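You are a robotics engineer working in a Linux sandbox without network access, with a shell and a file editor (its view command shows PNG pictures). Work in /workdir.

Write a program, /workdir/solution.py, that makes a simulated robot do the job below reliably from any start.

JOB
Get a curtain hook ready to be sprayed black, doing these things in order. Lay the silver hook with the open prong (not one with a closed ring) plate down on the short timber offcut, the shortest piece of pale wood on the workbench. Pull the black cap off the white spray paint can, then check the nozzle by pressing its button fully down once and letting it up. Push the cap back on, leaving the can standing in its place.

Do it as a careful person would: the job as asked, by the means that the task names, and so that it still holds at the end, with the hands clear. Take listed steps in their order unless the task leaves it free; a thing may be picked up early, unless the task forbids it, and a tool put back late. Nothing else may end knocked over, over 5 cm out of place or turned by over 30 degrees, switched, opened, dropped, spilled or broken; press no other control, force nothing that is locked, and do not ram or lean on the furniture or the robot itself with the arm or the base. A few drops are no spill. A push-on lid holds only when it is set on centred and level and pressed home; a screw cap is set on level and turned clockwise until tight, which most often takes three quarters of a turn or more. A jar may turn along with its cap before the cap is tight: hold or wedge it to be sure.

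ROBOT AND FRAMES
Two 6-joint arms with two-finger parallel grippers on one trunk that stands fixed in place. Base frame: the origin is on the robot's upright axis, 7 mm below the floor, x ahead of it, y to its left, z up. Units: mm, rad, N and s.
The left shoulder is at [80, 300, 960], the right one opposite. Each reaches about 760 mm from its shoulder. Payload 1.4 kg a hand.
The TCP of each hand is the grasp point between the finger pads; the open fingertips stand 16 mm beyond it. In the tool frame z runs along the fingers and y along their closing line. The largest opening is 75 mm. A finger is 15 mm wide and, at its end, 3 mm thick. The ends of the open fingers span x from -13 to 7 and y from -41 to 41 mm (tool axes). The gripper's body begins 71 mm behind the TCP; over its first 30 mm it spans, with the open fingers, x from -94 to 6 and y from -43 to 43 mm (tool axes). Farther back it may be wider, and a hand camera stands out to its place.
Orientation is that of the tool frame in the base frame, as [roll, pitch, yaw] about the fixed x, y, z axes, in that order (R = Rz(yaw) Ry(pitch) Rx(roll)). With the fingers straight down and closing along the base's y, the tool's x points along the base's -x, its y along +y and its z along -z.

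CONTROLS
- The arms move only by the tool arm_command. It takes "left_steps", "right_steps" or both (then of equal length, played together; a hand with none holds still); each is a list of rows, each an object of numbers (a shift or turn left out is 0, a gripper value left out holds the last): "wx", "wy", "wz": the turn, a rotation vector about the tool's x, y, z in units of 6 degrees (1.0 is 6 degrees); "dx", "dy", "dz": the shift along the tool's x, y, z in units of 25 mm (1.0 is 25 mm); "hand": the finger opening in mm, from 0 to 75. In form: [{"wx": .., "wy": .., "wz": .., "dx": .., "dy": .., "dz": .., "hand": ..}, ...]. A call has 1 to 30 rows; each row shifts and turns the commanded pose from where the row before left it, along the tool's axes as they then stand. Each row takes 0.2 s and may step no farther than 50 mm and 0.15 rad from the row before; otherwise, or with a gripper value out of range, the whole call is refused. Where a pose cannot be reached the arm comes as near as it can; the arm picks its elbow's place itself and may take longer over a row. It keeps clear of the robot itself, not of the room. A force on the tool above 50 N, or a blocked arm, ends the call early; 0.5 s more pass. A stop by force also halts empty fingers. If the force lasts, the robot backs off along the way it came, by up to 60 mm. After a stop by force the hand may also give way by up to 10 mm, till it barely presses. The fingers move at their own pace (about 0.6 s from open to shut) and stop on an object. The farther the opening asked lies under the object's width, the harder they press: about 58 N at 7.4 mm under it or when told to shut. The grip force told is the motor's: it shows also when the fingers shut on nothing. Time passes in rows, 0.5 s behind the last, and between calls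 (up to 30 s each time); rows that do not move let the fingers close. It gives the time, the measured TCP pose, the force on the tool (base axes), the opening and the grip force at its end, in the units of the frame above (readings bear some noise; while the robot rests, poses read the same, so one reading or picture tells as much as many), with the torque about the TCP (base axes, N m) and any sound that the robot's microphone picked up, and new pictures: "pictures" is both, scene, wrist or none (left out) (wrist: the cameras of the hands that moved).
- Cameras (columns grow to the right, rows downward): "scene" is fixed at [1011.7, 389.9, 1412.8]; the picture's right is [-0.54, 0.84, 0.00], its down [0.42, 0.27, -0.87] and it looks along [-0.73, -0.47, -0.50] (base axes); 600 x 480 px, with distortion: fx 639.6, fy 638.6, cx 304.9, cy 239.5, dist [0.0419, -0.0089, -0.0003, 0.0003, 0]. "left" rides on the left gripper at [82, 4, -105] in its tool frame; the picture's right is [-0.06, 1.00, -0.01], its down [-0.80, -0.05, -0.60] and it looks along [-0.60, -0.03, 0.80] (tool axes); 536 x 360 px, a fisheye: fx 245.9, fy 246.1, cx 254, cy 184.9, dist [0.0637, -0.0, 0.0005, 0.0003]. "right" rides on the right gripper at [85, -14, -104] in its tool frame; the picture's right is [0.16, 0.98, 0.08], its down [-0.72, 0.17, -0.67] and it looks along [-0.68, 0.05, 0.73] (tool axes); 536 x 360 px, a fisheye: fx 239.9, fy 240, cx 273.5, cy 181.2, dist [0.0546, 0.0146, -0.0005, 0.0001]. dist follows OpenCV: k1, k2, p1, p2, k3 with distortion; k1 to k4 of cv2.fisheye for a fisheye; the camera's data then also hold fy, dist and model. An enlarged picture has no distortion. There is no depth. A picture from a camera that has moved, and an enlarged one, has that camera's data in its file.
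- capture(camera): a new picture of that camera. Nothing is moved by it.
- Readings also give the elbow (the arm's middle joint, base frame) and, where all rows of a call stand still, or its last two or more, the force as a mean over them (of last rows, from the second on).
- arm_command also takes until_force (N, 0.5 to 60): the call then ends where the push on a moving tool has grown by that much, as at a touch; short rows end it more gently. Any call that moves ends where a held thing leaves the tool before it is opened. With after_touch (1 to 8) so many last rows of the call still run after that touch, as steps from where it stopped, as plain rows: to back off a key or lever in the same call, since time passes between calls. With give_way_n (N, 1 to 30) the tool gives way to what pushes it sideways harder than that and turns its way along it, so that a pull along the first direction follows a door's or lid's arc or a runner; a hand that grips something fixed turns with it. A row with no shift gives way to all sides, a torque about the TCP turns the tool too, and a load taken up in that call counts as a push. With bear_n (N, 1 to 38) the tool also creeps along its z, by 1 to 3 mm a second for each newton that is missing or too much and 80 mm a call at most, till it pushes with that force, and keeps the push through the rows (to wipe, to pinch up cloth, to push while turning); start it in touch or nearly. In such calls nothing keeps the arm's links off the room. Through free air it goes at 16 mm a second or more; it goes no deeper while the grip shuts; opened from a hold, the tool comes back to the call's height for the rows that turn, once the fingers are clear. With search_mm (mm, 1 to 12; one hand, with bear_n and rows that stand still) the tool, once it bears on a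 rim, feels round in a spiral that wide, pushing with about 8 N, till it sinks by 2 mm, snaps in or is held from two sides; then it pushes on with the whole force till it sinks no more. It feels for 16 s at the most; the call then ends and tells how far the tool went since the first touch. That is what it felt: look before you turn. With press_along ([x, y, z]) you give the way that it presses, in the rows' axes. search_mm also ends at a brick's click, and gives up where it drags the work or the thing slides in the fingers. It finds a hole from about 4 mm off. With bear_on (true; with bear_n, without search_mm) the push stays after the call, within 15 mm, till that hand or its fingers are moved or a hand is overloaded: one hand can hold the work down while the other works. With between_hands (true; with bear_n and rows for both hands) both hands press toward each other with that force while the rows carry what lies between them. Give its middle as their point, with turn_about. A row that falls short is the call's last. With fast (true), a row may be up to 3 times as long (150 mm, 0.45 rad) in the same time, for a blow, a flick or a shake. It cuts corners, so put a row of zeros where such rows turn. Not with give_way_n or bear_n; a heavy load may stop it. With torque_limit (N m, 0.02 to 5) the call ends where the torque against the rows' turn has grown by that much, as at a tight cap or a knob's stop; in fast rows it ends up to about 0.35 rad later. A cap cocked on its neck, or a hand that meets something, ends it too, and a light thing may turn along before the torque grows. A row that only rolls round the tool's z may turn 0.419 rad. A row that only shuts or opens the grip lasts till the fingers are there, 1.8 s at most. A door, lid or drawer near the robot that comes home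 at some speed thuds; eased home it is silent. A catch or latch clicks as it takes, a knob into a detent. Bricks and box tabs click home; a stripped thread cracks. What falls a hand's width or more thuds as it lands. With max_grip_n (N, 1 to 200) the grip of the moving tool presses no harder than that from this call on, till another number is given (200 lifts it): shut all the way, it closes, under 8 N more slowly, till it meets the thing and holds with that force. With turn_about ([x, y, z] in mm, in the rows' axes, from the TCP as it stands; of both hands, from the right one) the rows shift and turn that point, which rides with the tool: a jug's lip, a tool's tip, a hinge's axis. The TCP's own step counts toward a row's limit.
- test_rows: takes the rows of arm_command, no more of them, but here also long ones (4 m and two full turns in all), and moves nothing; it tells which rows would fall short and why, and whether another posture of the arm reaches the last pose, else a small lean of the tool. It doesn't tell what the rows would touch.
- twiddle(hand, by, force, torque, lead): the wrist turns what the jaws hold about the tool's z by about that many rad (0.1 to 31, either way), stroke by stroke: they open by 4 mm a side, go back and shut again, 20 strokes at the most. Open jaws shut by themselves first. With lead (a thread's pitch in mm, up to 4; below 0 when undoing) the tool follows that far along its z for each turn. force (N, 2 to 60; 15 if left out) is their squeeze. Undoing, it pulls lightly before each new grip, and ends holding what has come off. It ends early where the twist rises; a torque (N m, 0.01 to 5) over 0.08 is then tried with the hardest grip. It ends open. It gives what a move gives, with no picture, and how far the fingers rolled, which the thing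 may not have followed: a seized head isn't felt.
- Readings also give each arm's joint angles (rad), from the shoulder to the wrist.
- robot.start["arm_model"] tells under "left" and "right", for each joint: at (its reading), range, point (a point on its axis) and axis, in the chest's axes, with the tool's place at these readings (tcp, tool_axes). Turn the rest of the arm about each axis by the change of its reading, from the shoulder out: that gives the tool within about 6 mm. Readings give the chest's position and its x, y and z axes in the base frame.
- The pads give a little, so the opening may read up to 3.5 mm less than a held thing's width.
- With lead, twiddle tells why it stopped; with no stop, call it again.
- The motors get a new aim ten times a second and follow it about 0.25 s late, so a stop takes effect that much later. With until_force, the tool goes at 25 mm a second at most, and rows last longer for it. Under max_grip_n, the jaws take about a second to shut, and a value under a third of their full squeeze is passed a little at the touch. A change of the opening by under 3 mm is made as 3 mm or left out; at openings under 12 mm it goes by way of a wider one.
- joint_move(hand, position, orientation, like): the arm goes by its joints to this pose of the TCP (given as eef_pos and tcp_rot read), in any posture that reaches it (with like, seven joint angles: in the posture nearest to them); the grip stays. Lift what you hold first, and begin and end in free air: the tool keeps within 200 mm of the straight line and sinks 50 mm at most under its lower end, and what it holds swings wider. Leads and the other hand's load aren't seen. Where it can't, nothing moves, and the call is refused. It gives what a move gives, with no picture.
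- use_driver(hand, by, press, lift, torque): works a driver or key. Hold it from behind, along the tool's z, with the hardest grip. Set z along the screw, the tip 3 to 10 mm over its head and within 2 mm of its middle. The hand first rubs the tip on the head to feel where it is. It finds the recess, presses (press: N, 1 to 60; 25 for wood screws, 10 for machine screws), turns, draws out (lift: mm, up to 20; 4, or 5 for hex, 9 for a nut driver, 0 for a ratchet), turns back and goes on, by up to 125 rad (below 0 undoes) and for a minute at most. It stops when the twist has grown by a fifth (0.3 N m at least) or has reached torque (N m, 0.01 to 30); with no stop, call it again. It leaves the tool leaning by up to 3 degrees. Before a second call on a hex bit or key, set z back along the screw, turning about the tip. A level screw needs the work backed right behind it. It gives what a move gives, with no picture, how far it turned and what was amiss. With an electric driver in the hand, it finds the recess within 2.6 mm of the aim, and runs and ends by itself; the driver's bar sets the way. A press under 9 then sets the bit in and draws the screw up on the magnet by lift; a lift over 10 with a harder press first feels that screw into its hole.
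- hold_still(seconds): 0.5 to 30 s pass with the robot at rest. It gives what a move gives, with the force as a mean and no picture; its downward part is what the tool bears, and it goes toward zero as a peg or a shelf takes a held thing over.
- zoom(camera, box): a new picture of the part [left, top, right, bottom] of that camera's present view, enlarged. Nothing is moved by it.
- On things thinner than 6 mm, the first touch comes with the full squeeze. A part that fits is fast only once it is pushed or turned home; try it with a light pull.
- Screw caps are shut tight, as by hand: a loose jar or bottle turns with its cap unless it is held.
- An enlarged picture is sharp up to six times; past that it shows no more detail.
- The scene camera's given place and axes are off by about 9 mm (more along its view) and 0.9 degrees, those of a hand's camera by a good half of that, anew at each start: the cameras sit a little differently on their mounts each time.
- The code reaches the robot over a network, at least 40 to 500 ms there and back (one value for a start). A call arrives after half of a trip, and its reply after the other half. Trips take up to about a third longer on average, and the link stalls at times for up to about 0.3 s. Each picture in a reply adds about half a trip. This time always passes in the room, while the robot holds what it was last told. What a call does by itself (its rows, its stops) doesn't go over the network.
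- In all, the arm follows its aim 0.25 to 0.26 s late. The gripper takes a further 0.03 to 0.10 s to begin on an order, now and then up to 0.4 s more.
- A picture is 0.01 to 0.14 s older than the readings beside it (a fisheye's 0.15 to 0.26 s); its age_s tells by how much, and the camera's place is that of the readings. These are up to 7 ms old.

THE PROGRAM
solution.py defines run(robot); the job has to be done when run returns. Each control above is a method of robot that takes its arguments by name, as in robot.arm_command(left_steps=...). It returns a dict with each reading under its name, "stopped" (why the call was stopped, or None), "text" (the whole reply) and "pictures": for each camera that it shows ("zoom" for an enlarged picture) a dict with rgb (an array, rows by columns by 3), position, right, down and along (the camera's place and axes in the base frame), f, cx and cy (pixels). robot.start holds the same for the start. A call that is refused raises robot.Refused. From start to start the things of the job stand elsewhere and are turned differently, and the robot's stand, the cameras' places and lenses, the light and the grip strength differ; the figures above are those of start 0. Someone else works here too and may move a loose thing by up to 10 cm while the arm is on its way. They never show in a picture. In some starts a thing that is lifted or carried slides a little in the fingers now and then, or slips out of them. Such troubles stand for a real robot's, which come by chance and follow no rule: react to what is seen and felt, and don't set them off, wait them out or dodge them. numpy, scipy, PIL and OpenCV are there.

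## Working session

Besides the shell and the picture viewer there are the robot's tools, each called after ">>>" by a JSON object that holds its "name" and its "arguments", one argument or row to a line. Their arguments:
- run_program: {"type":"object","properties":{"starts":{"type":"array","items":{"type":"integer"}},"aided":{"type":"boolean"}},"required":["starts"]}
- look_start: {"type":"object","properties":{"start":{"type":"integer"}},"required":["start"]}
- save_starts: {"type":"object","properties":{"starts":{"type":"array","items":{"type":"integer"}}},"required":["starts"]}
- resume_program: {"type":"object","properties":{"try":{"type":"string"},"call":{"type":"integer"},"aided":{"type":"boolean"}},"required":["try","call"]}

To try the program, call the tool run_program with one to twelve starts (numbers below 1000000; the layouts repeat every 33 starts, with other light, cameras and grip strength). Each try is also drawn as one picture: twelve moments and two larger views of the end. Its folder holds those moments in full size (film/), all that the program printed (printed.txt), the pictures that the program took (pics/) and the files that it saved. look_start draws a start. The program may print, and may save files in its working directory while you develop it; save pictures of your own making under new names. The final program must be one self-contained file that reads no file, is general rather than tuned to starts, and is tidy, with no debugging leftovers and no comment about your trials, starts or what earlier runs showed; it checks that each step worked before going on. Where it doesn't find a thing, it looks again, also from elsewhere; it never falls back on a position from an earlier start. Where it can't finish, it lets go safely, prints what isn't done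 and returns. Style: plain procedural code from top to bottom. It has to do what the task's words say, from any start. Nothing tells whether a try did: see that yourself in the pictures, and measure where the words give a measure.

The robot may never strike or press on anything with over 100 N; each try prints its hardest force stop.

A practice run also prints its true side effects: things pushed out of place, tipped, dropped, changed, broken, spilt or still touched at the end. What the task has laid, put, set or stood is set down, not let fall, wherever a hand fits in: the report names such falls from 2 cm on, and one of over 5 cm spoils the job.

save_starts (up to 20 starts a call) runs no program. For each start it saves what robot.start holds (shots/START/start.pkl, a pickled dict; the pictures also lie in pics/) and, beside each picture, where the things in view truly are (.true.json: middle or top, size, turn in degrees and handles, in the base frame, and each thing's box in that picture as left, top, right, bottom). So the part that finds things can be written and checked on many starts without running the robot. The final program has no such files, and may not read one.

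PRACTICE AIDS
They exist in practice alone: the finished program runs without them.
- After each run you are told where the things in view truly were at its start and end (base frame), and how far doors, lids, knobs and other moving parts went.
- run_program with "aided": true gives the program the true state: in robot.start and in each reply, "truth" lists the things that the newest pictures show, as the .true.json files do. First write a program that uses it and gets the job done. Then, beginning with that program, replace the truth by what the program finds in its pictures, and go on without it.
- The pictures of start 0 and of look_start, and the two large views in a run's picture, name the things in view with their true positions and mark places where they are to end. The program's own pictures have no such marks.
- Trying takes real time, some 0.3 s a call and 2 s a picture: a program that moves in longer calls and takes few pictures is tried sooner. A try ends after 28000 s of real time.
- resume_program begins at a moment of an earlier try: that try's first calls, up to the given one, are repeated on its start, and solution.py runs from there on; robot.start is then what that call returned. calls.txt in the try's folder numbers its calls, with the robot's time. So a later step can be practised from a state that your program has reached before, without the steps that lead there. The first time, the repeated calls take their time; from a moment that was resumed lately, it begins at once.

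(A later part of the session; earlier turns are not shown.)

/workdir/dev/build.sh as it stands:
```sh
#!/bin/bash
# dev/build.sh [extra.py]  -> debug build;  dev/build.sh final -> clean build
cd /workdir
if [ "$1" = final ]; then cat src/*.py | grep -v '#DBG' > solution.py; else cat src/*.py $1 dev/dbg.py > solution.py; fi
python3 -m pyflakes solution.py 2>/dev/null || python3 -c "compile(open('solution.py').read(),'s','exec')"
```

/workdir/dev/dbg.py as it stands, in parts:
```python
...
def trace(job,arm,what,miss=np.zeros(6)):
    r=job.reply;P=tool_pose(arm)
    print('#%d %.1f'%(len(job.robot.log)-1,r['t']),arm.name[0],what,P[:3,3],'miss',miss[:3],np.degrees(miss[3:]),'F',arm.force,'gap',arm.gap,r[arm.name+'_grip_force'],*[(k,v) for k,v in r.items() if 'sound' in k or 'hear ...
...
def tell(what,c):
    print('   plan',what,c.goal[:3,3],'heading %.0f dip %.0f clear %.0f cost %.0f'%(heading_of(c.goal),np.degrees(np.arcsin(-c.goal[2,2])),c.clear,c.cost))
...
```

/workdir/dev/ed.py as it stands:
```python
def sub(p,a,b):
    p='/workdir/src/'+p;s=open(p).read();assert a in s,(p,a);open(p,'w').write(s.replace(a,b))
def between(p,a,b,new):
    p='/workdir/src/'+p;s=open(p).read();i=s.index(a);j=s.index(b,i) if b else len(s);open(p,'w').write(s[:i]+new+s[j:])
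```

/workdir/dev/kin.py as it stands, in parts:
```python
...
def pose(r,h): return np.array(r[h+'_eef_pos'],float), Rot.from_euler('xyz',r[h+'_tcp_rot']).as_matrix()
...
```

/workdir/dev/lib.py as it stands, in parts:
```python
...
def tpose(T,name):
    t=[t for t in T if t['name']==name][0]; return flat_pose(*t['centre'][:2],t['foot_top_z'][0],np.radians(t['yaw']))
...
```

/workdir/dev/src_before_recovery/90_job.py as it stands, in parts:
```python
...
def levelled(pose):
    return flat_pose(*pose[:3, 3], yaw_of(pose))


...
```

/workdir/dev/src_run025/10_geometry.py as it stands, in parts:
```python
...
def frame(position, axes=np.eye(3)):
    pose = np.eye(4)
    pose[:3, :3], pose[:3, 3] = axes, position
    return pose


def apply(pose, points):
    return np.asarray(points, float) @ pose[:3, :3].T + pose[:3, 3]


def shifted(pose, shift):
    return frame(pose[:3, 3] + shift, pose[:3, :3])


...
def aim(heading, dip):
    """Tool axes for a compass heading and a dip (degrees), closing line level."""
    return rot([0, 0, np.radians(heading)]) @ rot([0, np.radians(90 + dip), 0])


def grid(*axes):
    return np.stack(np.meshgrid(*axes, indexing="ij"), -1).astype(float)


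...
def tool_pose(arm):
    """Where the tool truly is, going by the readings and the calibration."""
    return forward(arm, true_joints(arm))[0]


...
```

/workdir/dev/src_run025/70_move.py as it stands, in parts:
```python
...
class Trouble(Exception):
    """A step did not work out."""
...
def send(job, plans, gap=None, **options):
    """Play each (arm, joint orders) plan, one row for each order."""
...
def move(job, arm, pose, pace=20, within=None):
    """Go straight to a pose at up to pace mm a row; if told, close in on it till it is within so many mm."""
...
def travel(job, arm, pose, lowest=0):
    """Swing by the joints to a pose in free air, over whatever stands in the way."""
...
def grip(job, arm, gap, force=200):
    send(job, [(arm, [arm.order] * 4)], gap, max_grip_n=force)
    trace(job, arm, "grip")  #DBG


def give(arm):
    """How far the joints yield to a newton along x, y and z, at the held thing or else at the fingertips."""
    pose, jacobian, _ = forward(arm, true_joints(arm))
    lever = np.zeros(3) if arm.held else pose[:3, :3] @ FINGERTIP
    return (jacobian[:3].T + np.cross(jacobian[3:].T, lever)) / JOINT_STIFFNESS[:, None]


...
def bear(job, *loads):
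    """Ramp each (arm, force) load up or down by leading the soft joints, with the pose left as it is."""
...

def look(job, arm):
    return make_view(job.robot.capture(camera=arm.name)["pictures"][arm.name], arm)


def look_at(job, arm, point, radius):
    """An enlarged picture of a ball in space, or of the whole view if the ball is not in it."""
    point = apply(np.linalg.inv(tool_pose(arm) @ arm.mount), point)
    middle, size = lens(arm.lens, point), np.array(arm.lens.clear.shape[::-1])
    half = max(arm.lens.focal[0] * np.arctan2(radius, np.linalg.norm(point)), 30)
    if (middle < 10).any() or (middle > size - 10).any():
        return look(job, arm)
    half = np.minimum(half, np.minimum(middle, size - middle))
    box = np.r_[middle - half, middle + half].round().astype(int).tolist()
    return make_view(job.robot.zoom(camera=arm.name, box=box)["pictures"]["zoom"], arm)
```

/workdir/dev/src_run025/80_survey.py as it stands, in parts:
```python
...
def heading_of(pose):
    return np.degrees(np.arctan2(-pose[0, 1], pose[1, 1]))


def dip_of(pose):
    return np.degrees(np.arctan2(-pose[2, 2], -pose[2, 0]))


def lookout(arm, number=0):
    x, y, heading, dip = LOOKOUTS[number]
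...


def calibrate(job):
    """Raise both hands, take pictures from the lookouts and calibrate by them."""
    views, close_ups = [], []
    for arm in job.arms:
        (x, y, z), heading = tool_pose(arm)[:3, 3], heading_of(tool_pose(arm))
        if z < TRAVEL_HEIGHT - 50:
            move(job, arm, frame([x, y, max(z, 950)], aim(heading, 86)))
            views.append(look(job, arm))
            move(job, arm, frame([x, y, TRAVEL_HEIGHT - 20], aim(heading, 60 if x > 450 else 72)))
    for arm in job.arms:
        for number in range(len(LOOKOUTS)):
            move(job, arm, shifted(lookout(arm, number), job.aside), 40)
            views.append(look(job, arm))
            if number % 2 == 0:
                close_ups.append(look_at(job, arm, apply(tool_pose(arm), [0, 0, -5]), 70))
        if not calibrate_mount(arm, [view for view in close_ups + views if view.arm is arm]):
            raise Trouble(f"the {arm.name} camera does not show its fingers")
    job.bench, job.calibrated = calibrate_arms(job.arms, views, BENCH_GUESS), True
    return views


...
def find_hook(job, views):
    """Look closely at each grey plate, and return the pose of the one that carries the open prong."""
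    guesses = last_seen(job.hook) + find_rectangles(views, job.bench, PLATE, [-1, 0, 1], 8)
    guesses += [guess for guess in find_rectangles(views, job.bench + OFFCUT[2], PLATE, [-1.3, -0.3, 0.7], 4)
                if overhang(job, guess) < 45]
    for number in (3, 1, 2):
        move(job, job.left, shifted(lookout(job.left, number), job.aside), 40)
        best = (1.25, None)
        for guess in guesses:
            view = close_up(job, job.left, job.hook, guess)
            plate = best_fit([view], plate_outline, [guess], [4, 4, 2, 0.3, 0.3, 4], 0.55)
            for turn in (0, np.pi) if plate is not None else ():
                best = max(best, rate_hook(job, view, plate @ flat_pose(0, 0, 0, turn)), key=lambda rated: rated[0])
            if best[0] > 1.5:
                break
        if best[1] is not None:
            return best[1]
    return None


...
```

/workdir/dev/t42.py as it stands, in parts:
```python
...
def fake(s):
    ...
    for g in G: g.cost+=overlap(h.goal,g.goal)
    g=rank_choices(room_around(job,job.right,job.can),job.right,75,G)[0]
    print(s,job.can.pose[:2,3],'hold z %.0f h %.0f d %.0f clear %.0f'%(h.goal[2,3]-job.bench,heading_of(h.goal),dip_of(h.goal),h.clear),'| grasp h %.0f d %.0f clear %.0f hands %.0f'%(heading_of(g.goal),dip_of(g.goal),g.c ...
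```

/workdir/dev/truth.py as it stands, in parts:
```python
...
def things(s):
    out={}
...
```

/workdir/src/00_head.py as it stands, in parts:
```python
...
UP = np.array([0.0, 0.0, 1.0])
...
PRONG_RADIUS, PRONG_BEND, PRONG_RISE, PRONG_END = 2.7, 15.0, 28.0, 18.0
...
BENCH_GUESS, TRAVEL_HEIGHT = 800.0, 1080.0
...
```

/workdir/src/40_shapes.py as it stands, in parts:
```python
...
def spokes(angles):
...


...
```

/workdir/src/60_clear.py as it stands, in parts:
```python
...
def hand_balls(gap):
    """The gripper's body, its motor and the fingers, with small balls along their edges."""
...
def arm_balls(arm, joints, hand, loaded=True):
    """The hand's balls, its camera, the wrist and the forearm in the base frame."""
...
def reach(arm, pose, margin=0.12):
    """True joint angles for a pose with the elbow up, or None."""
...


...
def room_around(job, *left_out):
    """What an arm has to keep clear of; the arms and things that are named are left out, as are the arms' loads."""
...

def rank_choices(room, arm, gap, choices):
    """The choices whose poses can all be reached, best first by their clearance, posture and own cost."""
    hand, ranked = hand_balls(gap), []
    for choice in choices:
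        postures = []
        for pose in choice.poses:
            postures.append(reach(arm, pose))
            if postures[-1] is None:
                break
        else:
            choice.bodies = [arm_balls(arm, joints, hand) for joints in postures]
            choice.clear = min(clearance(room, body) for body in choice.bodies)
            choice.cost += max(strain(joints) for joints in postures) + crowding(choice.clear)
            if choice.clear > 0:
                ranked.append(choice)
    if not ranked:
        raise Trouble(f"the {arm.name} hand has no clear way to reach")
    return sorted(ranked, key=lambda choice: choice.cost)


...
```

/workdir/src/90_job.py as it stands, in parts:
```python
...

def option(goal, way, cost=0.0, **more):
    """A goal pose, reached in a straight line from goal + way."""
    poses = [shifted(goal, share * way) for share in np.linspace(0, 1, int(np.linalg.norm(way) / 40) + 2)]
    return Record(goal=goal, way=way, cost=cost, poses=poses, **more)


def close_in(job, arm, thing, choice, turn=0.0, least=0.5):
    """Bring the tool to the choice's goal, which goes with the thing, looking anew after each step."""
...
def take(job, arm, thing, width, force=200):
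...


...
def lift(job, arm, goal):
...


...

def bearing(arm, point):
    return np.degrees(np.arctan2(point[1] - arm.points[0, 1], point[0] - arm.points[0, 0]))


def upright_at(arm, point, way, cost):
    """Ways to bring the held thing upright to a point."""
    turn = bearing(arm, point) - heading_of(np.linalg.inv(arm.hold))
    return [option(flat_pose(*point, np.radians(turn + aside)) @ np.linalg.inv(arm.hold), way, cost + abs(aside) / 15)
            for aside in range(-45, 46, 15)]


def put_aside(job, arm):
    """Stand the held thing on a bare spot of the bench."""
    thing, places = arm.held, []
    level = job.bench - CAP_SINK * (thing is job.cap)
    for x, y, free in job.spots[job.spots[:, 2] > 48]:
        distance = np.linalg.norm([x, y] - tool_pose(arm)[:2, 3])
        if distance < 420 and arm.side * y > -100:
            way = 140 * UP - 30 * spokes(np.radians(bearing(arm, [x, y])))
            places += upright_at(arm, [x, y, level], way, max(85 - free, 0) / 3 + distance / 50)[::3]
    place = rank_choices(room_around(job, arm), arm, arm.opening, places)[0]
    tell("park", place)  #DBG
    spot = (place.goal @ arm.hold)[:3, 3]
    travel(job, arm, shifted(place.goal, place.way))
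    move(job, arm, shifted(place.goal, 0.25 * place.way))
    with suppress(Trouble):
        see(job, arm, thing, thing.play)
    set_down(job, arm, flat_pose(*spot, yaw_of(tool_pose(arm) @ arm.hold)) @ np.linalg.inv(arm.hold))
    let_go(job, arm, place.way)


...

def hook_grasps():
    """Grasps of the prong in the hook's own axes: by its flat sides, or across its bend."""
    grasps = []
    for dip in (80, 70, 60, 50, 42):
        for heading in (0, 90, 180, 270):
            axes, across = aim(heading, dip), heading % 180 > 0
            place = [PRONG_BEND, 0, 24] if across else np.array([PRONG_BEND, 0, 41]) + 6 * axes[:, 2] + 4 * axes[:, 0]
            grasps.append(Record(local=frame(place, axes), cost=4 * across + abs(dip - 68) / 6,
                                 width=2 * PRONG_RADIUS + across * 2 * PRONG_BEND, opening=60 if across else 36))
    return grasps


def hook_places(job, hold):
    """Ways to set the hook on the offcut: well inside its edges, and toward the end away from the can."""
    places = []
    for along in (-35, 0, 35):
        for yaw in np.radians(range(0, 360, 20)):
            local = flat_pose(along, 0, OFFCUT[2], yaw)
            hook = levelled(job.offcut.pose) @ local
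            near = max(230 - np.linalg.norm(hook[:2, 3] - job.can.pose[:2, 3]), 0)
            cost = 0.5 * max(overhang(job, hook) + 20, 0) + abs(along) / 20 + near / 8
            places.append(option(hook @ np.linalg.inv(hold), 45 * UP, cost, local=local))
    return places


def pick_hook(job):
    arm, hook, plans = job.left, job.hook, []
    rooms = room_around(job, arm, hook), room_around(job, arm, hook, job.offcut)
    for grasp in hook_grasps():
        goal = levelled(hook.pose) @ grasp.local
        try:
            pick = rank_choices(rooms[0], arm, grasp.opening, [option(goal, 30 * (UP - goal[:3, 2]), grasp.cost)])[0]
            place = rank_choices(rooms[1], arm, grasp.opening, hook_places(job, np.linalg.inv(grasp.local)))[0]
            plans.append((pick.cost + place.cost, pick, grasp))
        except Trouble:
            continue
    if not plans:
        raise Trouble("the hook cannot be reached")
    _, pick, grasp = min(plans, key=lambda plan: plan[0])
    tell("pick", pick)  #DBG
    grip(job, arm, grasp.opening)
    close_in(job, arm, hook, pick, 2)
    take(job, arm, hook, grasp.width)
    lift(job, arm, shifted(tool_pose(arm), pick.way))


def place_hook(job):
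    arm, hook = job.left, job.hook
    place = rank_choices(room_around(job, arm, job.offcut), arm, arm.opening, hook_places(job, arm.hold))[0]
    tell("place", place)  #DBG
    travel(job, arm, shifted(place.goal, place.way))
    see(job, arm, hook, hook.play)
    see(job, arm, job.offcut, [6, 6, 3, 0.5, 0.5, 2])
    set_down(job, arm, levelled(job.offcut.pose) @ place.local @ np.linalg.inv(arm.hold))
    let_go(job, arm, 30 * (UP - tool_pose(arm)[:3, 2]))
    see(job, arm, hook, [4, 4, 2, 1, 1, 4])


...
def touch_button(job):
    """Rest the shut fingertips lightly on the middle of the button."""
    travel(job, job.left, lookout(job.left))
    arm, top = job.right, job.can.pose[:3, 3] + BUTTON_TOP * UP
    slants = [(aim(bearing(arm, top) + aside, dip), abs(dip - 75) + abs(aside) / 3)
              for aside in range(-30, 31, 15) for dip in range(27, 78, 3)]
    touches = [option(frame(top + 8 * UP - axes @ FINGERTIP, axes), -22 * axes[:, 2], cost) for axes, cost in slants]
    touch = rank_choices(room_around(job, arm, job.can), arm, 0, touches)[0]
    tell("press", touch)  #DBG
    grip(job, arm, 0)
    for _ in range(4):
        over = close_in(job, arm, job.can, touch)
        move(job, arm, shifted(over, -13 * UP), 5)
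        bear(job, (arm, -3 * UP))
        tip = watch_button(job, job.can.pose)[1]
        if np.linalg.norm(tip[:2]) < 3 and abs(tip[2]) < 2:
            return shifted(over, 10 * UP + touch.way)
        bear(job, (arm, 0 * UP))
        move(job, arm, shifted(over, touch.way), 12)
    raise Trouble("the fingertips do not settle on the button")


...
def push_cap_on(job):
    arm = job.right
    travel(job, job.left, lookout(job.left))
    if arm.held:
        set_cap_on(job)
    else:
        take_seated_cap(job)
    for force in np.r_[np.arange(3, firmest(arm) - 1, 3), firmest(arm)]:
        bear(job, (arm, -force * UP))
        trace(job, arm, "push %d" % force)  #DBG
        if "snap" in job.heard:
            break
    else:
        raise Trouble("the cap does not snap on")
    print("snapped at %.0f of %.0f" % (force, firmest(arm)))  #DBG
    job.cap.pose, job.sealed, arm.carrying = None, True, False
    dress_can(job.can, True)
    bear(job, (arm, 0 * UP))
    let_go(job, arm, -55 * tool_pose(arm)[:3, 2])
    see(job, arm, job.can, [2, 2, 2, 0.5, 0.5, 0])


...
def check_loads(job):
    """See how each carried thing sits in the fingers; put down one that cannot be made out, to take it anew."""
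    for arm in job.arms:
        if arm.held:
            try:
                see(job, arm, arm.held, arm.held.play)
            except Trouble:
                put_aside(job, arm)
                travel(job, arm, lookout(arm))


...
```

```bash
cd /workdir/dev && python3 - <<'EOF'
from ed import *
f='80_survey.py'
sub(f,'''    for number in (3, 1, 2):
        move(job, job.left, shifted(lookout(job.left, number), job.aside), 40)
        best = (1.25, None)
        for guess in guesses:
''','''    for aside in (0, 20, -20):
        best = (1.25, None)
        for guess in guesses:
            move(job, job.left, shifted(overlook(job.left, guess[:3, 3], aside), job.aside), 40)
''')
sub(f,'''def calibrate(job):''','''def bearing(arm, point):
    return np.degrees(np.arctan2(point[1] - arm.points[0, 1], point[0] - arm.points[0, 0]))


def overlook(arm, point, aside=0):
    """A high pose from which the hand's camera sees the point."""
    heading, distance = np.clip(bearing(arm, point), -35, 35) + aside, np.linalg.norm((point - arm.points[0])[:2])
    x, y, _ = arm.points[0] + np.clip(distance - 130, 180, 310) * spokes(np.radians(heading))
    return frame([x, y, TRAVEL_HEIGHT], aim(heading, 68))


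def calibrate(job):''')
sub('90_job.py','''def bearing(arm, point):
    return np.degrees(np.arctan2(point[1] - arm.points[0, 1], point[0] - arm.points[0, 0]))


''','')
sub('70_move.py','''    half = np.minimum(half, np.minimum(middle, size - middle))
    box = np.r_[middle - half, middle + half].round().astype(int).tolist()
''','''    box = np.r_[np.maximum(middle - half, 0), np.minimum(middle + half, size)].round().astype(int).tolist()
''')
sub('90_job.py','''    for arm in job.arms:
        travel(job, arm, lookout(arm, 3))
''','''    travel(job, job.left, overlook(job.left, job.hook.pose[:3, 3], 10))
    travel(job, job.right, lookout(job.right, 3))
''')
between('90_job.py','def hook_grasps():','def hook_places(job, hold):','''def hook_grasps():
    """Grasps of the prong in the hook's own axes: by its flat sides, or across its bend.

    With a skewed grasp the fingers turn the hook square as they shut."""
    grasps = []
    for dip, heading, skew in grid((80, 70, 62, 55, 50, 45, 38), (0, 90, 180, 270), (0, -15, 15, -30, 30)).reshape(-1, 3):
        axes, across = aim(heading + skew, dip), bool(heading % 180)
        place = [PRONG_BEND, 0, 28] if across else np.array([PRONG_BEND, 0, 41]) + 6 * axes[:, 2] + 4 * axes[:, 0]
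        grasps.append(Record(local=frame(place, axes), square=frame(place, aim(heading, dip)),
                             cost=4 * across + abs(dip - 68) / 6 + abs(skew) / 1.5,
                             width=2 * PRONG_RADIUS + across * 2 * PRONG_BEND, opening=60 if across else 36 + abs(skew) / 2))
    return grasps


''')
between('90_job.py','def pick_hook(job):','def place_hook(job):','''def choose_pick(job):
    """The best of the clear grasps from which the hook can also be set on the offcut."""
    arm, hook, picks, plans = job.left, job.hook, [], []
    for grasp in hook_grasps():
        goal = levelled(hook.pose) @ grasp.local
        picks.append(option(goal, 30 * (UP - goal[:3, 2]), grasp.cost, grasp=grasp, gap=grasp.opening))
    room = room_around(job, arm, hook, job.offcut)
    for pick in rank_choices(room_around(job, arm, hook), arm, picks):
        with suppress(Trouble):
            pick.cost += rank_choices(room, arm, hook_places(job, np.linalg.inv(pick.grasp.square), pick.gap))[0].cost
            plans.append(pick)
        if len(plans) == 6:
            break
    if not plans:
        raise Trouble("the hook cannot be brought to the offcut")
    return min(plans, key=lambda pick: pick.cost)


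def pick_hook(job):
    arm, hook, pick = job.left, job.hook, choose_pick(job)
    tell("pick", pick)  #DBG
    grip(job, arm, pick.gap)
    close_in(job, arm, hook, pick, 2)
    hook.pose = hook.pose @ pick.grasp.local @ np.linalg.inv(pick.grasp.square)
    take(job, arm, hook, pick.grasp.width)
    lift(job, arm, shifted(tool_pose(arm), pick.way))


''')
f='90_job.py'
sub(f,'def hook_places(job, hold):','def hook_places(job, hold, gap):')
sub(f,'45 * UP, cost, local=local)','45 * UP, cost, gap, local=local)')
sub(f,'arm, arm.opening, hook_places(job, arm.hold))','arm, hook_places(job, arm.hold, arm.opening))')
sub(f,'def option(goal, way, cost=0.0, **more):\n    """A goal pose, reached in a straight line from goal + way."""','def option(goal, way, cost=0.0, gap=75, **more):\n    """A goal pose, reached in a straight line from goal + way with the fingers so far apart."""')
sub(f,'cost=cost, poses=poses','cost=cost, gap=gap, poses=poses')
sub(f,'grasp.cost, grasp=grasp, gap=grasp.opening)','grasp.cost, grasp.opening, grasp=grasp)')
sub(f,'arm, arm.opening, places)','arm, places)')
sub(f,'-22 * axes[:, 2], cost)','-22 * axes[:, 2], cost, 0)')
sub(f,'arm, 0, touches)','arm, touches)')
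import re
p='/workdir/src/'+f;s=open(p).read();s=re.sub(r'(rank_choices\(.*?(?:arm|job\.right)), 75, ',r'\1, ',s);open(p,'w').write(s)
f='60_clear.py'
sub(f,'def rank_choices(room, arm, gap, choices):','def rank_choices(room, arm, choices):')
sub(f,'hand, ranked = hand_balls(gap), []','hands, ranked = {gap: hand_balls(gap) for gap in {choice.gap for choice in choices}}, []')
sub(f,'arm_balls(arm, joints, hand) for joints in postures','arm_balls(arm, joints, hands[choice.gap]) for joints in postures')
EOF
grep -n "rank_choices(" ../src/*.py | cut -c1-190; sed -i 's/job.right,75,G/job.right,G/' t42.py
cat > t44.py <<'EOF'
from t42 import *
rng=np.random.default_rng(int(sys.argv[1]));out=[]
for s in range(int(sys.argv[1]),33,2):
  job=fake(s);T=things(s);P=tpose(T,'open hook');job.right.joints=reach(job.right,lookout(job.right),.02)
  for k in range(5):
    for _ in range(50):
        job.hook.pose=shifted(P,(k>0)*rng.uniform(50,100)*spokes(rng.uniform(0,7)))
        if k==0 or (room_around(job,job.left,job.hook).tree.query(apply(job.hook.pose,job.hook.points))[0].min()>22 and job.hook.pose[0,3]>350): break
    try:
        p=choose_pick(job);sk=heading_of(p.grasp.local)-heading_of(p.grasp.square);sk=(sk+180)%360-180;out.append(p.clear)
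        if p.clear<12 or abs(sk)>1: print(s,k,job.hook.pose[:2,3],'h %.0f d %.0f skew %.0f clear %.0f w %.0f'%(heading_of(p.goal),dip_of(p.goal),sk,p.clear,p.grasp.width),flush=True)
    except Trouble as e: print(s,k,job.hook.pose[:2,3],e,flush=True)
print(len(out))
EOF
(python3 t44.py 0 > o0.txt 2>&1 & python3 t44.py 1 > o1.txt 2>&1; wait); cat o0.txt o1.txt
```

```text
../src/60_clear.py:70:def rank_choices(room, arm, choices):
../src/90_job.py:78:    place = rank_choices(room_around(job, arm), arm, places)[0]
../src/90_job.py:125:    for pick in rank_choices(room_around(job, arm, hook), arm, picks):
../src/90_job.py:127:            pick.cost += rank_choices(room, arm, hook_places(job, np.linalg.inv(pick.grasp.square), pick.gap))[0].cost
../src/90_job.py:148:    place = rank_choices(room_around(job, arm, job.offcut), arm, hook_places(job, arm.hold, arm.opening))[0]
../src/90_job.py:196:        return rank_choices(room, arm, holds)[0]
../src/90_job.py:197:    grasps = rank_choices(room, job.right, cap_grasps(shifted(can, CAP_SEAT * UP), 0))[:60]
../src/90_job.py:198:    return min(rank_choices(room, arm, holds), key=lambda hold: hold.cost + min(
../src/90_job.py:243:        shift = -rank_choices(room_around(job, arm), arm, choices)[0].way
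../src/90_job.py:255:    grasp = rank_choices(room_around(job, arm, job.can), arm, grasps)[0]
../src/90_job.py:324:    touch = rank_choices(room_around(job, arm, job.can), arm, touches)[0]
../src/90_job.py:367:    grasp = rank_choices(room_around(job, arm, cap), arm, grasps)[0]
../src/90_job.py:380:    place = rank_choices(room_around(job, arm, can), arm, places)[0]
0 4 [540.54 218.01] h -19 d 45 skew 0 clear 10 w 5
85
1 0 [625. 193.] h -68 d 45 skew 15 clear 28 w 5
19 0 [638. 117.] h -65 d 45 skew 15 clear 33 w 5
19 3 [702.28  42.25] the left hand has no clear way to reach
19 4 [688.75  43.21] the left hand has no clear way to reach
78
```

```bash
cd /workdir/dev && python3 - <<'EOF'
from ed import *
sub('70_move.py','''def look(job, arm):''','''def press_down(job, arm, force):
    """Press with this force; what goes beyond the firmest steady press is given as a short push."""
    steady = min(force, firmest(arm))
    bear(job, (arm, -steady * UP))
    if force > steady + 1 and not job.heard:
        peak = arm.order - (force - steady) * give(arm) @ UP
        send(job, [(arm, [peak, peak, arm.order])], fast=True)


def look(job, arm):''')
sub('90_job.py','''    for force in np.r_[np.arange(3, firmest(arm) - 1, 3), firmest(arm)]:
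        bear(job, (arm, -force * UP))
''','''    for force in np.arange(3, min(1.6 * firmest(arm), 50), 3):
        press_down(job, arm, force)
''')
EOF
cat > x_pulse.py <<'EOF'


_pd,_fm=press_down,firmest
def press_down(job,arm,force):
    global firmest
    firmest=lambda arm:21
    _pd(job,arm,force);firmest=_fm
    if 'snap' in job.heard:
        for f in (30,36,42,48): _pd(job,arm,f);trace(job,arm,'extra %d'%f)
        job.heard='snap'
EOF
cd ..; dev/build.sh dev/x_pulse.py
```

```text
(no output)
```

>>> {"name": "run_program", "arguments": {
  "starts": [33,48,52],
  "aided": true
}}

```text
start 33: the program ran to its end; ended at 475 s after 228 calls; force stops 0; side effects: none; picture: runs/027_start33/film.png
truly, at the start (base frame, mm): open hook middle [466.0, 198.0, 830.0], turned -19.0 degrees; timber offcut middle [560.0, -21.0, 826.0], turned -163.0 degrees; spray paint can middle [550.0, -151.0, 896.0], turned 59.0 degrees; glue bottle middle [575.0, 297.0, 894.0], turned 168.0 degrees; spray can cap middle [550.0, -151.0, 990.0], turned 59.0 degrees; pilot bit middle [710.0, -304.0, 864.0], turned -58.0 degrees; bit block middle [710.0, -304.0, 824.0], turned -58.0 degrees; long driver bit middle [731.0, -338.0, 854.0], turned -58.0 degrees; ring hook middle [733.0, 194.0, 817.0], turned -22.0 degrees; hook ring middle [742.0, 214.0, 812.0], turned to -7.0 degrees (shut -7.0, open 187.0); ring hook middle [724.0, 90.0, 817.0], turned -80.0 degrees; hook ring middle [746.0, 93.0, 812.0], turned to -7.0 degrees (shut -7.0, open 187.0); two-by-four middle [726.0, 562.0, 826.0], turned -87.0 degrees; wood screw middle [703.0, -10.0, 810.0], turned -17.0 degrees; drill battery middle [785.0, -90.0, 836.0], turned -82.0 degrees
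truly, at the end (base frame, mm): open hook middle [561.0, -24.0, 868.0], turned -3.0 degrees; timber offcut middle [560.0, -21.0, 826.0], turned -163.0 degrees; spray paint can middle [550.0, -152.0, 896.0], turned 59.0 degrees; spray can cap middle [550.0, -152.0, 990.0], turned 77.0 degrees; glue bottle middle [575.0, 297.0, 894.0], turned 168.0 degrees
truly, parts that move: hook ring turns from -7 (shut) to 187 (open) degrees: -7 at the start, -7 to -7 on the way, -7 at the end; hook ring turns from -7 (shut) to 187 (open) degrees: -7 at the start, -7 to -7 on the way, -7 at the end; hook ring turns from -7 (shut) to 187 (open) degrees: -7 at the start, -7 to -7 on the way, -7 at the end; blue drill speed switch slides from 0 (shut) to 13 (open) mm: 0 at the start, 0 to 0 on the way, 0 at the end; blue drill direction switch slides from -5 (shut) to 5 (open) mm: 5 at the start, 5 to 5 on the way, 5 at the end; hook ring turns from -7 (shut) to 187 (open) degrees: -7 at the start, -7 to -7 on the way, -7 at the end; hook ring turns from -7 (shut) to 187 (open) degrees: -7 at the start, -7 to -7 on the way, -7 at the end; blue drill trigger slides from 0 (shut) to 9 (open) mm: -0 at the start, -0 to -0 on the way, -0 at the end
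popped at 7.5 pop most 19
pressed 3.6 at 28 of 32
snapped at 27 of 33
The hook lies on the offcut; the can is tested and capped again.
cpu 48 calls 229

start 48: the program ran to its end; ended at 437 s after 210 calls; force stops 0; side effects: none; picture: runs/027_start48/film.png
truly, at the start (base frame, mm): open hook middle [370.0, 221.0, 828.0], turned 156.0 degrees; timber offcut middle [454.0, 59.0, 824.0], turned 164.0 degrees; spray paint can middle [484.0, -88.0, 895.0], turned -69.0 degrees; ring hook middle [630.0, 258.0, 815.0], turned -126.0 degrees; spray can cap middle [484.0, -88.0, 988.0], turned -69.0 degrees; hook ring middle [648.0, 244.0, 811.0], turned to -7.0 degrees (shut -7.0, open 187.0); wood screw middle [595.0, 97.0, 808.0], turned -22.0 degrees; ring hook middle [659.0, 160.0, 815.0], turned -111.0 degrees; pilot bit middle [702.0, -194.0, 863.0], turned -56.0 degrees; bit block middle [702.0, -194.0, 822.0], turned -56.0 degrees; hook ring middle [680.0, 152.0, 811.0], turned to -7.0 degrees (shut -7.0, open 187.0); long driver bit middle [724.0, -228.0, 853.0], turned -56.0 degrees; drill battery middle [731.0, -367.0, 835.0], turned -100.0 degrees; wood screw middle [645.0, 59.0, 808.0], turned 99.0 degrees; ring hook middle [755.0, 280.0, 815.0], turned -94.0 degrees; two-by-four middle [622.0, 630.0, 824.0], turned -84.0 degrees
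truly, at the end (base frame, mm): open hook middle [421.0, 66.0, 866.0], turned 164.0 degrees; timber offcut middle [454.0, 59.0, 824.0], turned 164.0 degrees; spray paint can middle [484.0, -88.0, 895.0], turned -70.0 degrees; spray can cap middle [484.0, -88.0, 988.0], turned -37.0 degrees; wood screw middle [595.0, 97.0, 808.0], turned -22.0 degrees; ring hook middle [630.0, 258.0, 815.0], turned -126.0 degrees; hook ring middle [648.0, 244.0, 811.0], turned to -7.0 degrees (shut -7.0, open 187.0); ring hook middle [659.0, 160.0, 815.0], turned -111.0 degrees; blue cordless drill middle [718.0, -17.0, 972.0], turned -79.0 degrees; blue drill speed switch middle [725.0, -16.0, 1081.0], slid to 0.0 (shut 0.0, open 13.0); wood screw middle [645.0, 59.0, 808.0], turned 99.0 degrees; pilot bit middle [702.0, -194.0, 863.0], turned -56.0 degrees; hook ring middle [680.0, 152.0, 811.0], turned to -7.0 degrees (shut -7.0, open 187.0); blue drill direction switch middle [733.0, -19.0, 1003.0], slid to 5.0 (shut -5.0, open 5.0); bit block middle [702.0, -194.0, 822.0], turned -56.0 degrees
truly, parts that move: hook ring turns from -7 (shut) to 187 (open) degrees: -7 at the start, -7 to -7 on the way, -7 at the end; hook ring turns from -7 (shut) to 187 (open) degrees: -7 at the start, -7 to -7 on the way, -7 at the end; hook ring turns from -7 (shut) to 187 (open) degrees: -7 at the start, -7 to -7 on the way, -7 at the end; blue drill speed switch slides from 0 (shut) to 13 (open) mm: 0 at the start, 0 to 0 on the way, 0 at the end; hook ring turns from -7 (shut) to 187 (open) degrees: -7 at the start, -7 to -7 on the way, -7 at the end; blue drill direction switch slides from -5 (shut) to 5 (open) mm: 5 at the start, 5 to 5 on the way, 5 at the end; blue drill clutch collar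 turns from 0 (shut) to 300 (open) degrees: 120 at the start, 120 to 120 on the way, 120 at the end; hook ring turns from -7 (shut) to 187 (open) degrees: -7 at the start, -7 to -7 on the way, -7 at the end
popped at 3.0 pop most 19
pressed 4.0 at 24 of 38
snapped at 33 of 38
The hook lies on the offcut; the can is tested and capped again.
cpu 44 calls 211

start 52: the program ran to its end; ended at 611 s after 287 calls; force stops 0; side effects: none; picture: runs/027_start52/film.png
truly, at the start (base frame, mm): open hook middle [638.0, 117.0, 823.0], turned -80.0 degrees; timber offcut middle [500.0, 90.0, 819.0], turned 93.0 degrees; spray paint can middle [513.0, -97.0, 890.0], turned -169.0 degrees; glue bottle middle [464.0, 332.0, 888.0], turned 99.0 degrees; long driver bit middle [630.0, -334.0, 848.0], turned -144.0 degrees; spray can cap middle [513.0, -97.0, 983.0], turned -169.0 degrees; pilot bit middle [662.0, -310.0, 858.0], turned -144.0 degrees; bit block middle [662.0, -310.0, 817.0], turned -144.0 degrees; drill battery middle [734.0, -121.0, 830.0], turned -89.0 degrees; wood screw middle [645.0, -10.0, 803.0], turned 55.0 degrees; blue cordless drill middle [745.0, -121.0, 967.0], turned -89.0 degrees; drill battery middle [780.0, -427.0, 830.0], turned -96.0 degrees; blue drill direction switch middle [759.0, -125.0, 998.0], slid to 5.0 (shut -5.0, open 5.0); blue drill lamp switch middle [776.0, -114.0, 881.0], slid to 0.0 (shut 0.0, open 13.0); wood screw middle [713.0, -32.0, 803.0], turned 144.0 degrees; blue drill trigger middle [781.0, -120.0, 975.0], slid to -0.0 (shut 0.0, open 9.0)
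truly, at the end (base frame, mm): open hook middle [502.0, 92.0, 861.0], turned -87.0 degrees; timber offcut middle [500.0, 90.0, 819.0], turned 93.0 degrees; spray paint can middle [513.0, -98.0, 890.0], turned -169.0 degrees; spray can cap middle [513.0, -98.0, 983.0], turned -127.0 degrees; glue bottle middle [464.0, 332.0, 888.0], turned 99.0 degrees; long driver bit middle [630.0, -334.0, 848.0], turned -144.0 degrees; pilot bit middle [662.0, -310.0, 858.0], turned -144.0 degrees; blue cordless drill middle [745.0, -121.0, 967.0], turned -89.0 degrees; blue drill speed switch middle [752.0, -120.0, 1076.0], slid to 0.0 (shut 0.0, open 13.0); bit block middle [662.0, -310.0, 817.0], turned -144.0 degrees; blue drill direction switch middle [759.0, -125.0, 998.0], slid to 5.0 (shut -5.0, open 5.0)
truly, parts that move: blue drill direction switch slides from -5 (shut) to 5 (open) mm: 5 at the start, 5 to 5 on the way, 5 at the end; blue drill lamp switch slides from 0 (shut) to 13 (open) mm: 0 at the start, 0 to 0 on the way, 0 at the end; blue drill trigger slides from 0 (shut) to 9 (open) mm: -0 at the start, -0 to -0 on the way, -0 at the end; blue drill speed switch slides from 0 (shut) to 13 (open) mm: 0 at the start, 0 to 0 on the way, 0 at the end; hook ring turns from -7 (shut) to 187 (open) degrees: -7 at the start, -7 to -7 on the way, -7 at the end; hook ring turns from -7 (shut) to 187 (open) degrees: -7 at the start, -7 to -7 on the way, -7 at the end; hook ring turns from -7 (shut) to 187 (open) degrees: -7 at the start, -7 to -7 on the way, -7 at the end; hook ring turns from -7 (shut) to 187 (open) degrees: -7 at the start, -7 to -7 on the way, -7 at the end
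Trouble: the hook is not where it should be.
popped at 13.5 pop most 18
pressed 3.9 at 28 of 34
snapped at 30 of 33
The hook lies on the offcut; the can is tested and capped again.
cpu 62 calls 288
```

```bash
cd /workdir; grep -h "extra 48\|push 3 " runs/027_*/trace.txt | cut -c1-140; grep -B9 "^Trouble" runs/027_start52/trace.txt | cut -c1-150; grep -A22 "plan pick \[" runs/027_start52/trace.txt | tail -13 | cut -c1-150; grep -h "fit.* cap " runs/027*/trace.txt | awk '{printf "%s ",$NF}'
```

```text
#199 430.6 r push 3 [ 552.5 -157.   995.3] miss [0. 0. 0.] [0. 0. 0.] F [0.7 0.5 2.6] gap 66.5 58.2
#216 449.7 r extra 48 [ 548.2 -157.7  979.2] miss [0. 0. 0.] [0. 0. 0.] F [-2.1 -0.9 29.4] gap 66.5 57.7
#178 389.4 r push 3 [484.  -89.9 995.8] miss [0. 0. 0.] [0. 0. 0.] F [4.5 2.7 3.8] gap 66.9 58.6
#198 411.5 r extra 48 [480.1 -92.4 980.9] miss [0. 0. 0.] [0. 0. 0.] F [-3.  -1.2 30.9] gap 66.9 59.0
#257 565.5 r push 3 [519.7 -85.4 990.3] miss [0. 0. 0.] [0. 0. 0.] F [7.  3.1 6.4] gap 65.5 51.2
#276 586.4 r extra 48 [515.1 -88.4 976. ] miss [0. 0. 0.] [0. 0. 0.] F [-1.3 -0.9 28. ] gap 65.5 51.2
   travel clear 99 legs 1
#30 72.4 r travel [ 350.  -399.7 1078.7] miss [-0.  -0.3  1.3] [-0.2 -0.3 -0.1] F [-2.   1.9 -1.5] gap 75.0 0.1
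   STEP pick_hook
   plan pick [640.  110.5 832.7] heading -64 dip 45 clear 27 cost 23
#31 76.3 l grip [ 355.7  209.3 1078.6] miss [0. 0. 0.] [0. 0. 0.] F [-1.1 -0.4  0.1] gap 44.1 0.0
   travel clear 31 legs 1
   TRUE 33 open hook [644.0, 181.0, 823.0] -80.0 0
#34 93.2 l travel [632.  129.7 884.3] miss [-1.3 -0.2 -0.4] [0.1 0.4 0.1] F [ 3.1 -1.   1.7] gap 44.1 0.1
   fit 3 hook [657.9 112.  801. ] up [ 0.  -0.2] yaw -78.5 share 0.15
Trouble: the hook is not where it should be.
   fit 17 hook [643.4 187.7 798. ] up [0.4 0. ] yaw -78.8 share 0.79
#93 221.5 l move [643.  178.7 842.8] miss [ 1.8 -2.2  1.9] [ 0.1 -0.7 -0.2] F [-4.7  1.2  1.7] gap 44.1 0.0
#94 222.9 l move [645.  176.9 841.2] miss [-0.2 -0.4  3.5] [-0.1 -0.2 -0.2] F [-1.7 -0.3  0.2] gap 44.1 0.0
#95 224.3 l move [643.8 175.6 841.8] miss [1.  0.9 2.9] [ 0.1 -0.4  0. ] F [ 1.4 -0.9 -1.4] gap 44.1 0.0
#96 225.8 l move [644.7 175.9 845.9] miss [ 0.   0.6 -1.2] [ 0.1 -0.1 -0.1] F [-3.2 -0.4 -1.7] gap 44.1 0.1
   fit 18 hook [643.7 187.6 798.3] up [0.4 0. ] yaw -78.8 share 0.75
#98 228.0 l move [648.5 172.3 834.4] miss [-1.1 -0.7 -2.2] [0.2 0.3 0.1] F [-9.3  0.9 -0.2] gap 44.1 0.0
#99 229.4 l move [648.2 171.6 833.1] miss [-0.8 -0.  -0.9] [-0.1  0.1 -0. ] F [ 3.7  0.9 -1.5] gap 44.1 0.0
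   fit 19 hook [644.4 186.7 801.1] up [0.3 0.1] yaw -79.0 share 0.78
#101 231.8 l grip [646.3 171.3 827.9] miss [0. 0. 0.] [0. 0. 0.] F [ 7.9  0.1 -0.4] gap 4.6 50.7
   TRUE 102 open hook [626.0, 198.0, 865.0] -64.0 1
#102 234.8 l move [633.3 191.  868.8] miss [ 3.5 -0.8 10.3] [-0.4 -1.2 -0.3] F [ 1.8 -0.9 -3.3] gap 4.4 51.0
   TRUE 103 open hook [629.0, 198.0, 879.0] -64.0 0
0.76 0.76 0.98 0.94 0.95 0.95 0.95 0.98 0.98 1.00 1.00 0.98 1.00 1.00 0.94 0.98 0.95 0.95 0.95 1.00 0.98 0.96 1.00 0.93 0.96 1.00 1.00 0.96 0.93 0.98 0.72 0.95 0.95 0.97 1.00 1.00 0.87 0.91 0.96 0.91 0.91 0.93 
```

```bash
cd /workdir; for r in 027_start33 027_start52 026_start33 026_start48; do grep -h " r push \| r extra " runs/$r/trace.txt | sed 's/\[ */[/' | awk '{printf "%s:%s ",$5,$8}'; echo; done; dev/build.sh
```

```text
3:995.3] 6:994.9] 9:994.8] 12:994.2] 15:993.2] 18:991.3] 21:990.6] 24:990. 30:981.9] 36:979.9] 42:979.9] 48:979.2] 27:979.2] 
3:990.3] 6:989.6] 9:989.2] 12:988.3] 15:987.3] 18:987. 21:986.8] 24:985.1] 27:985. 30:976.9] 36:975.9] 42:976.1] 48:976. 30:976. 
3:997.1] 6:996.4] 9:995.9] 12:995.2] 15:993. 18:992.5] 21:991.8] 24:989.5] 27:985.9] 30:983.2] 
3:998.4] 6:997.8] 9:997.1] 12:996.5] 15:996.2] 18:995.1] 21:994.3] 24:992.1] 27:990.2] 30:986. 
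```

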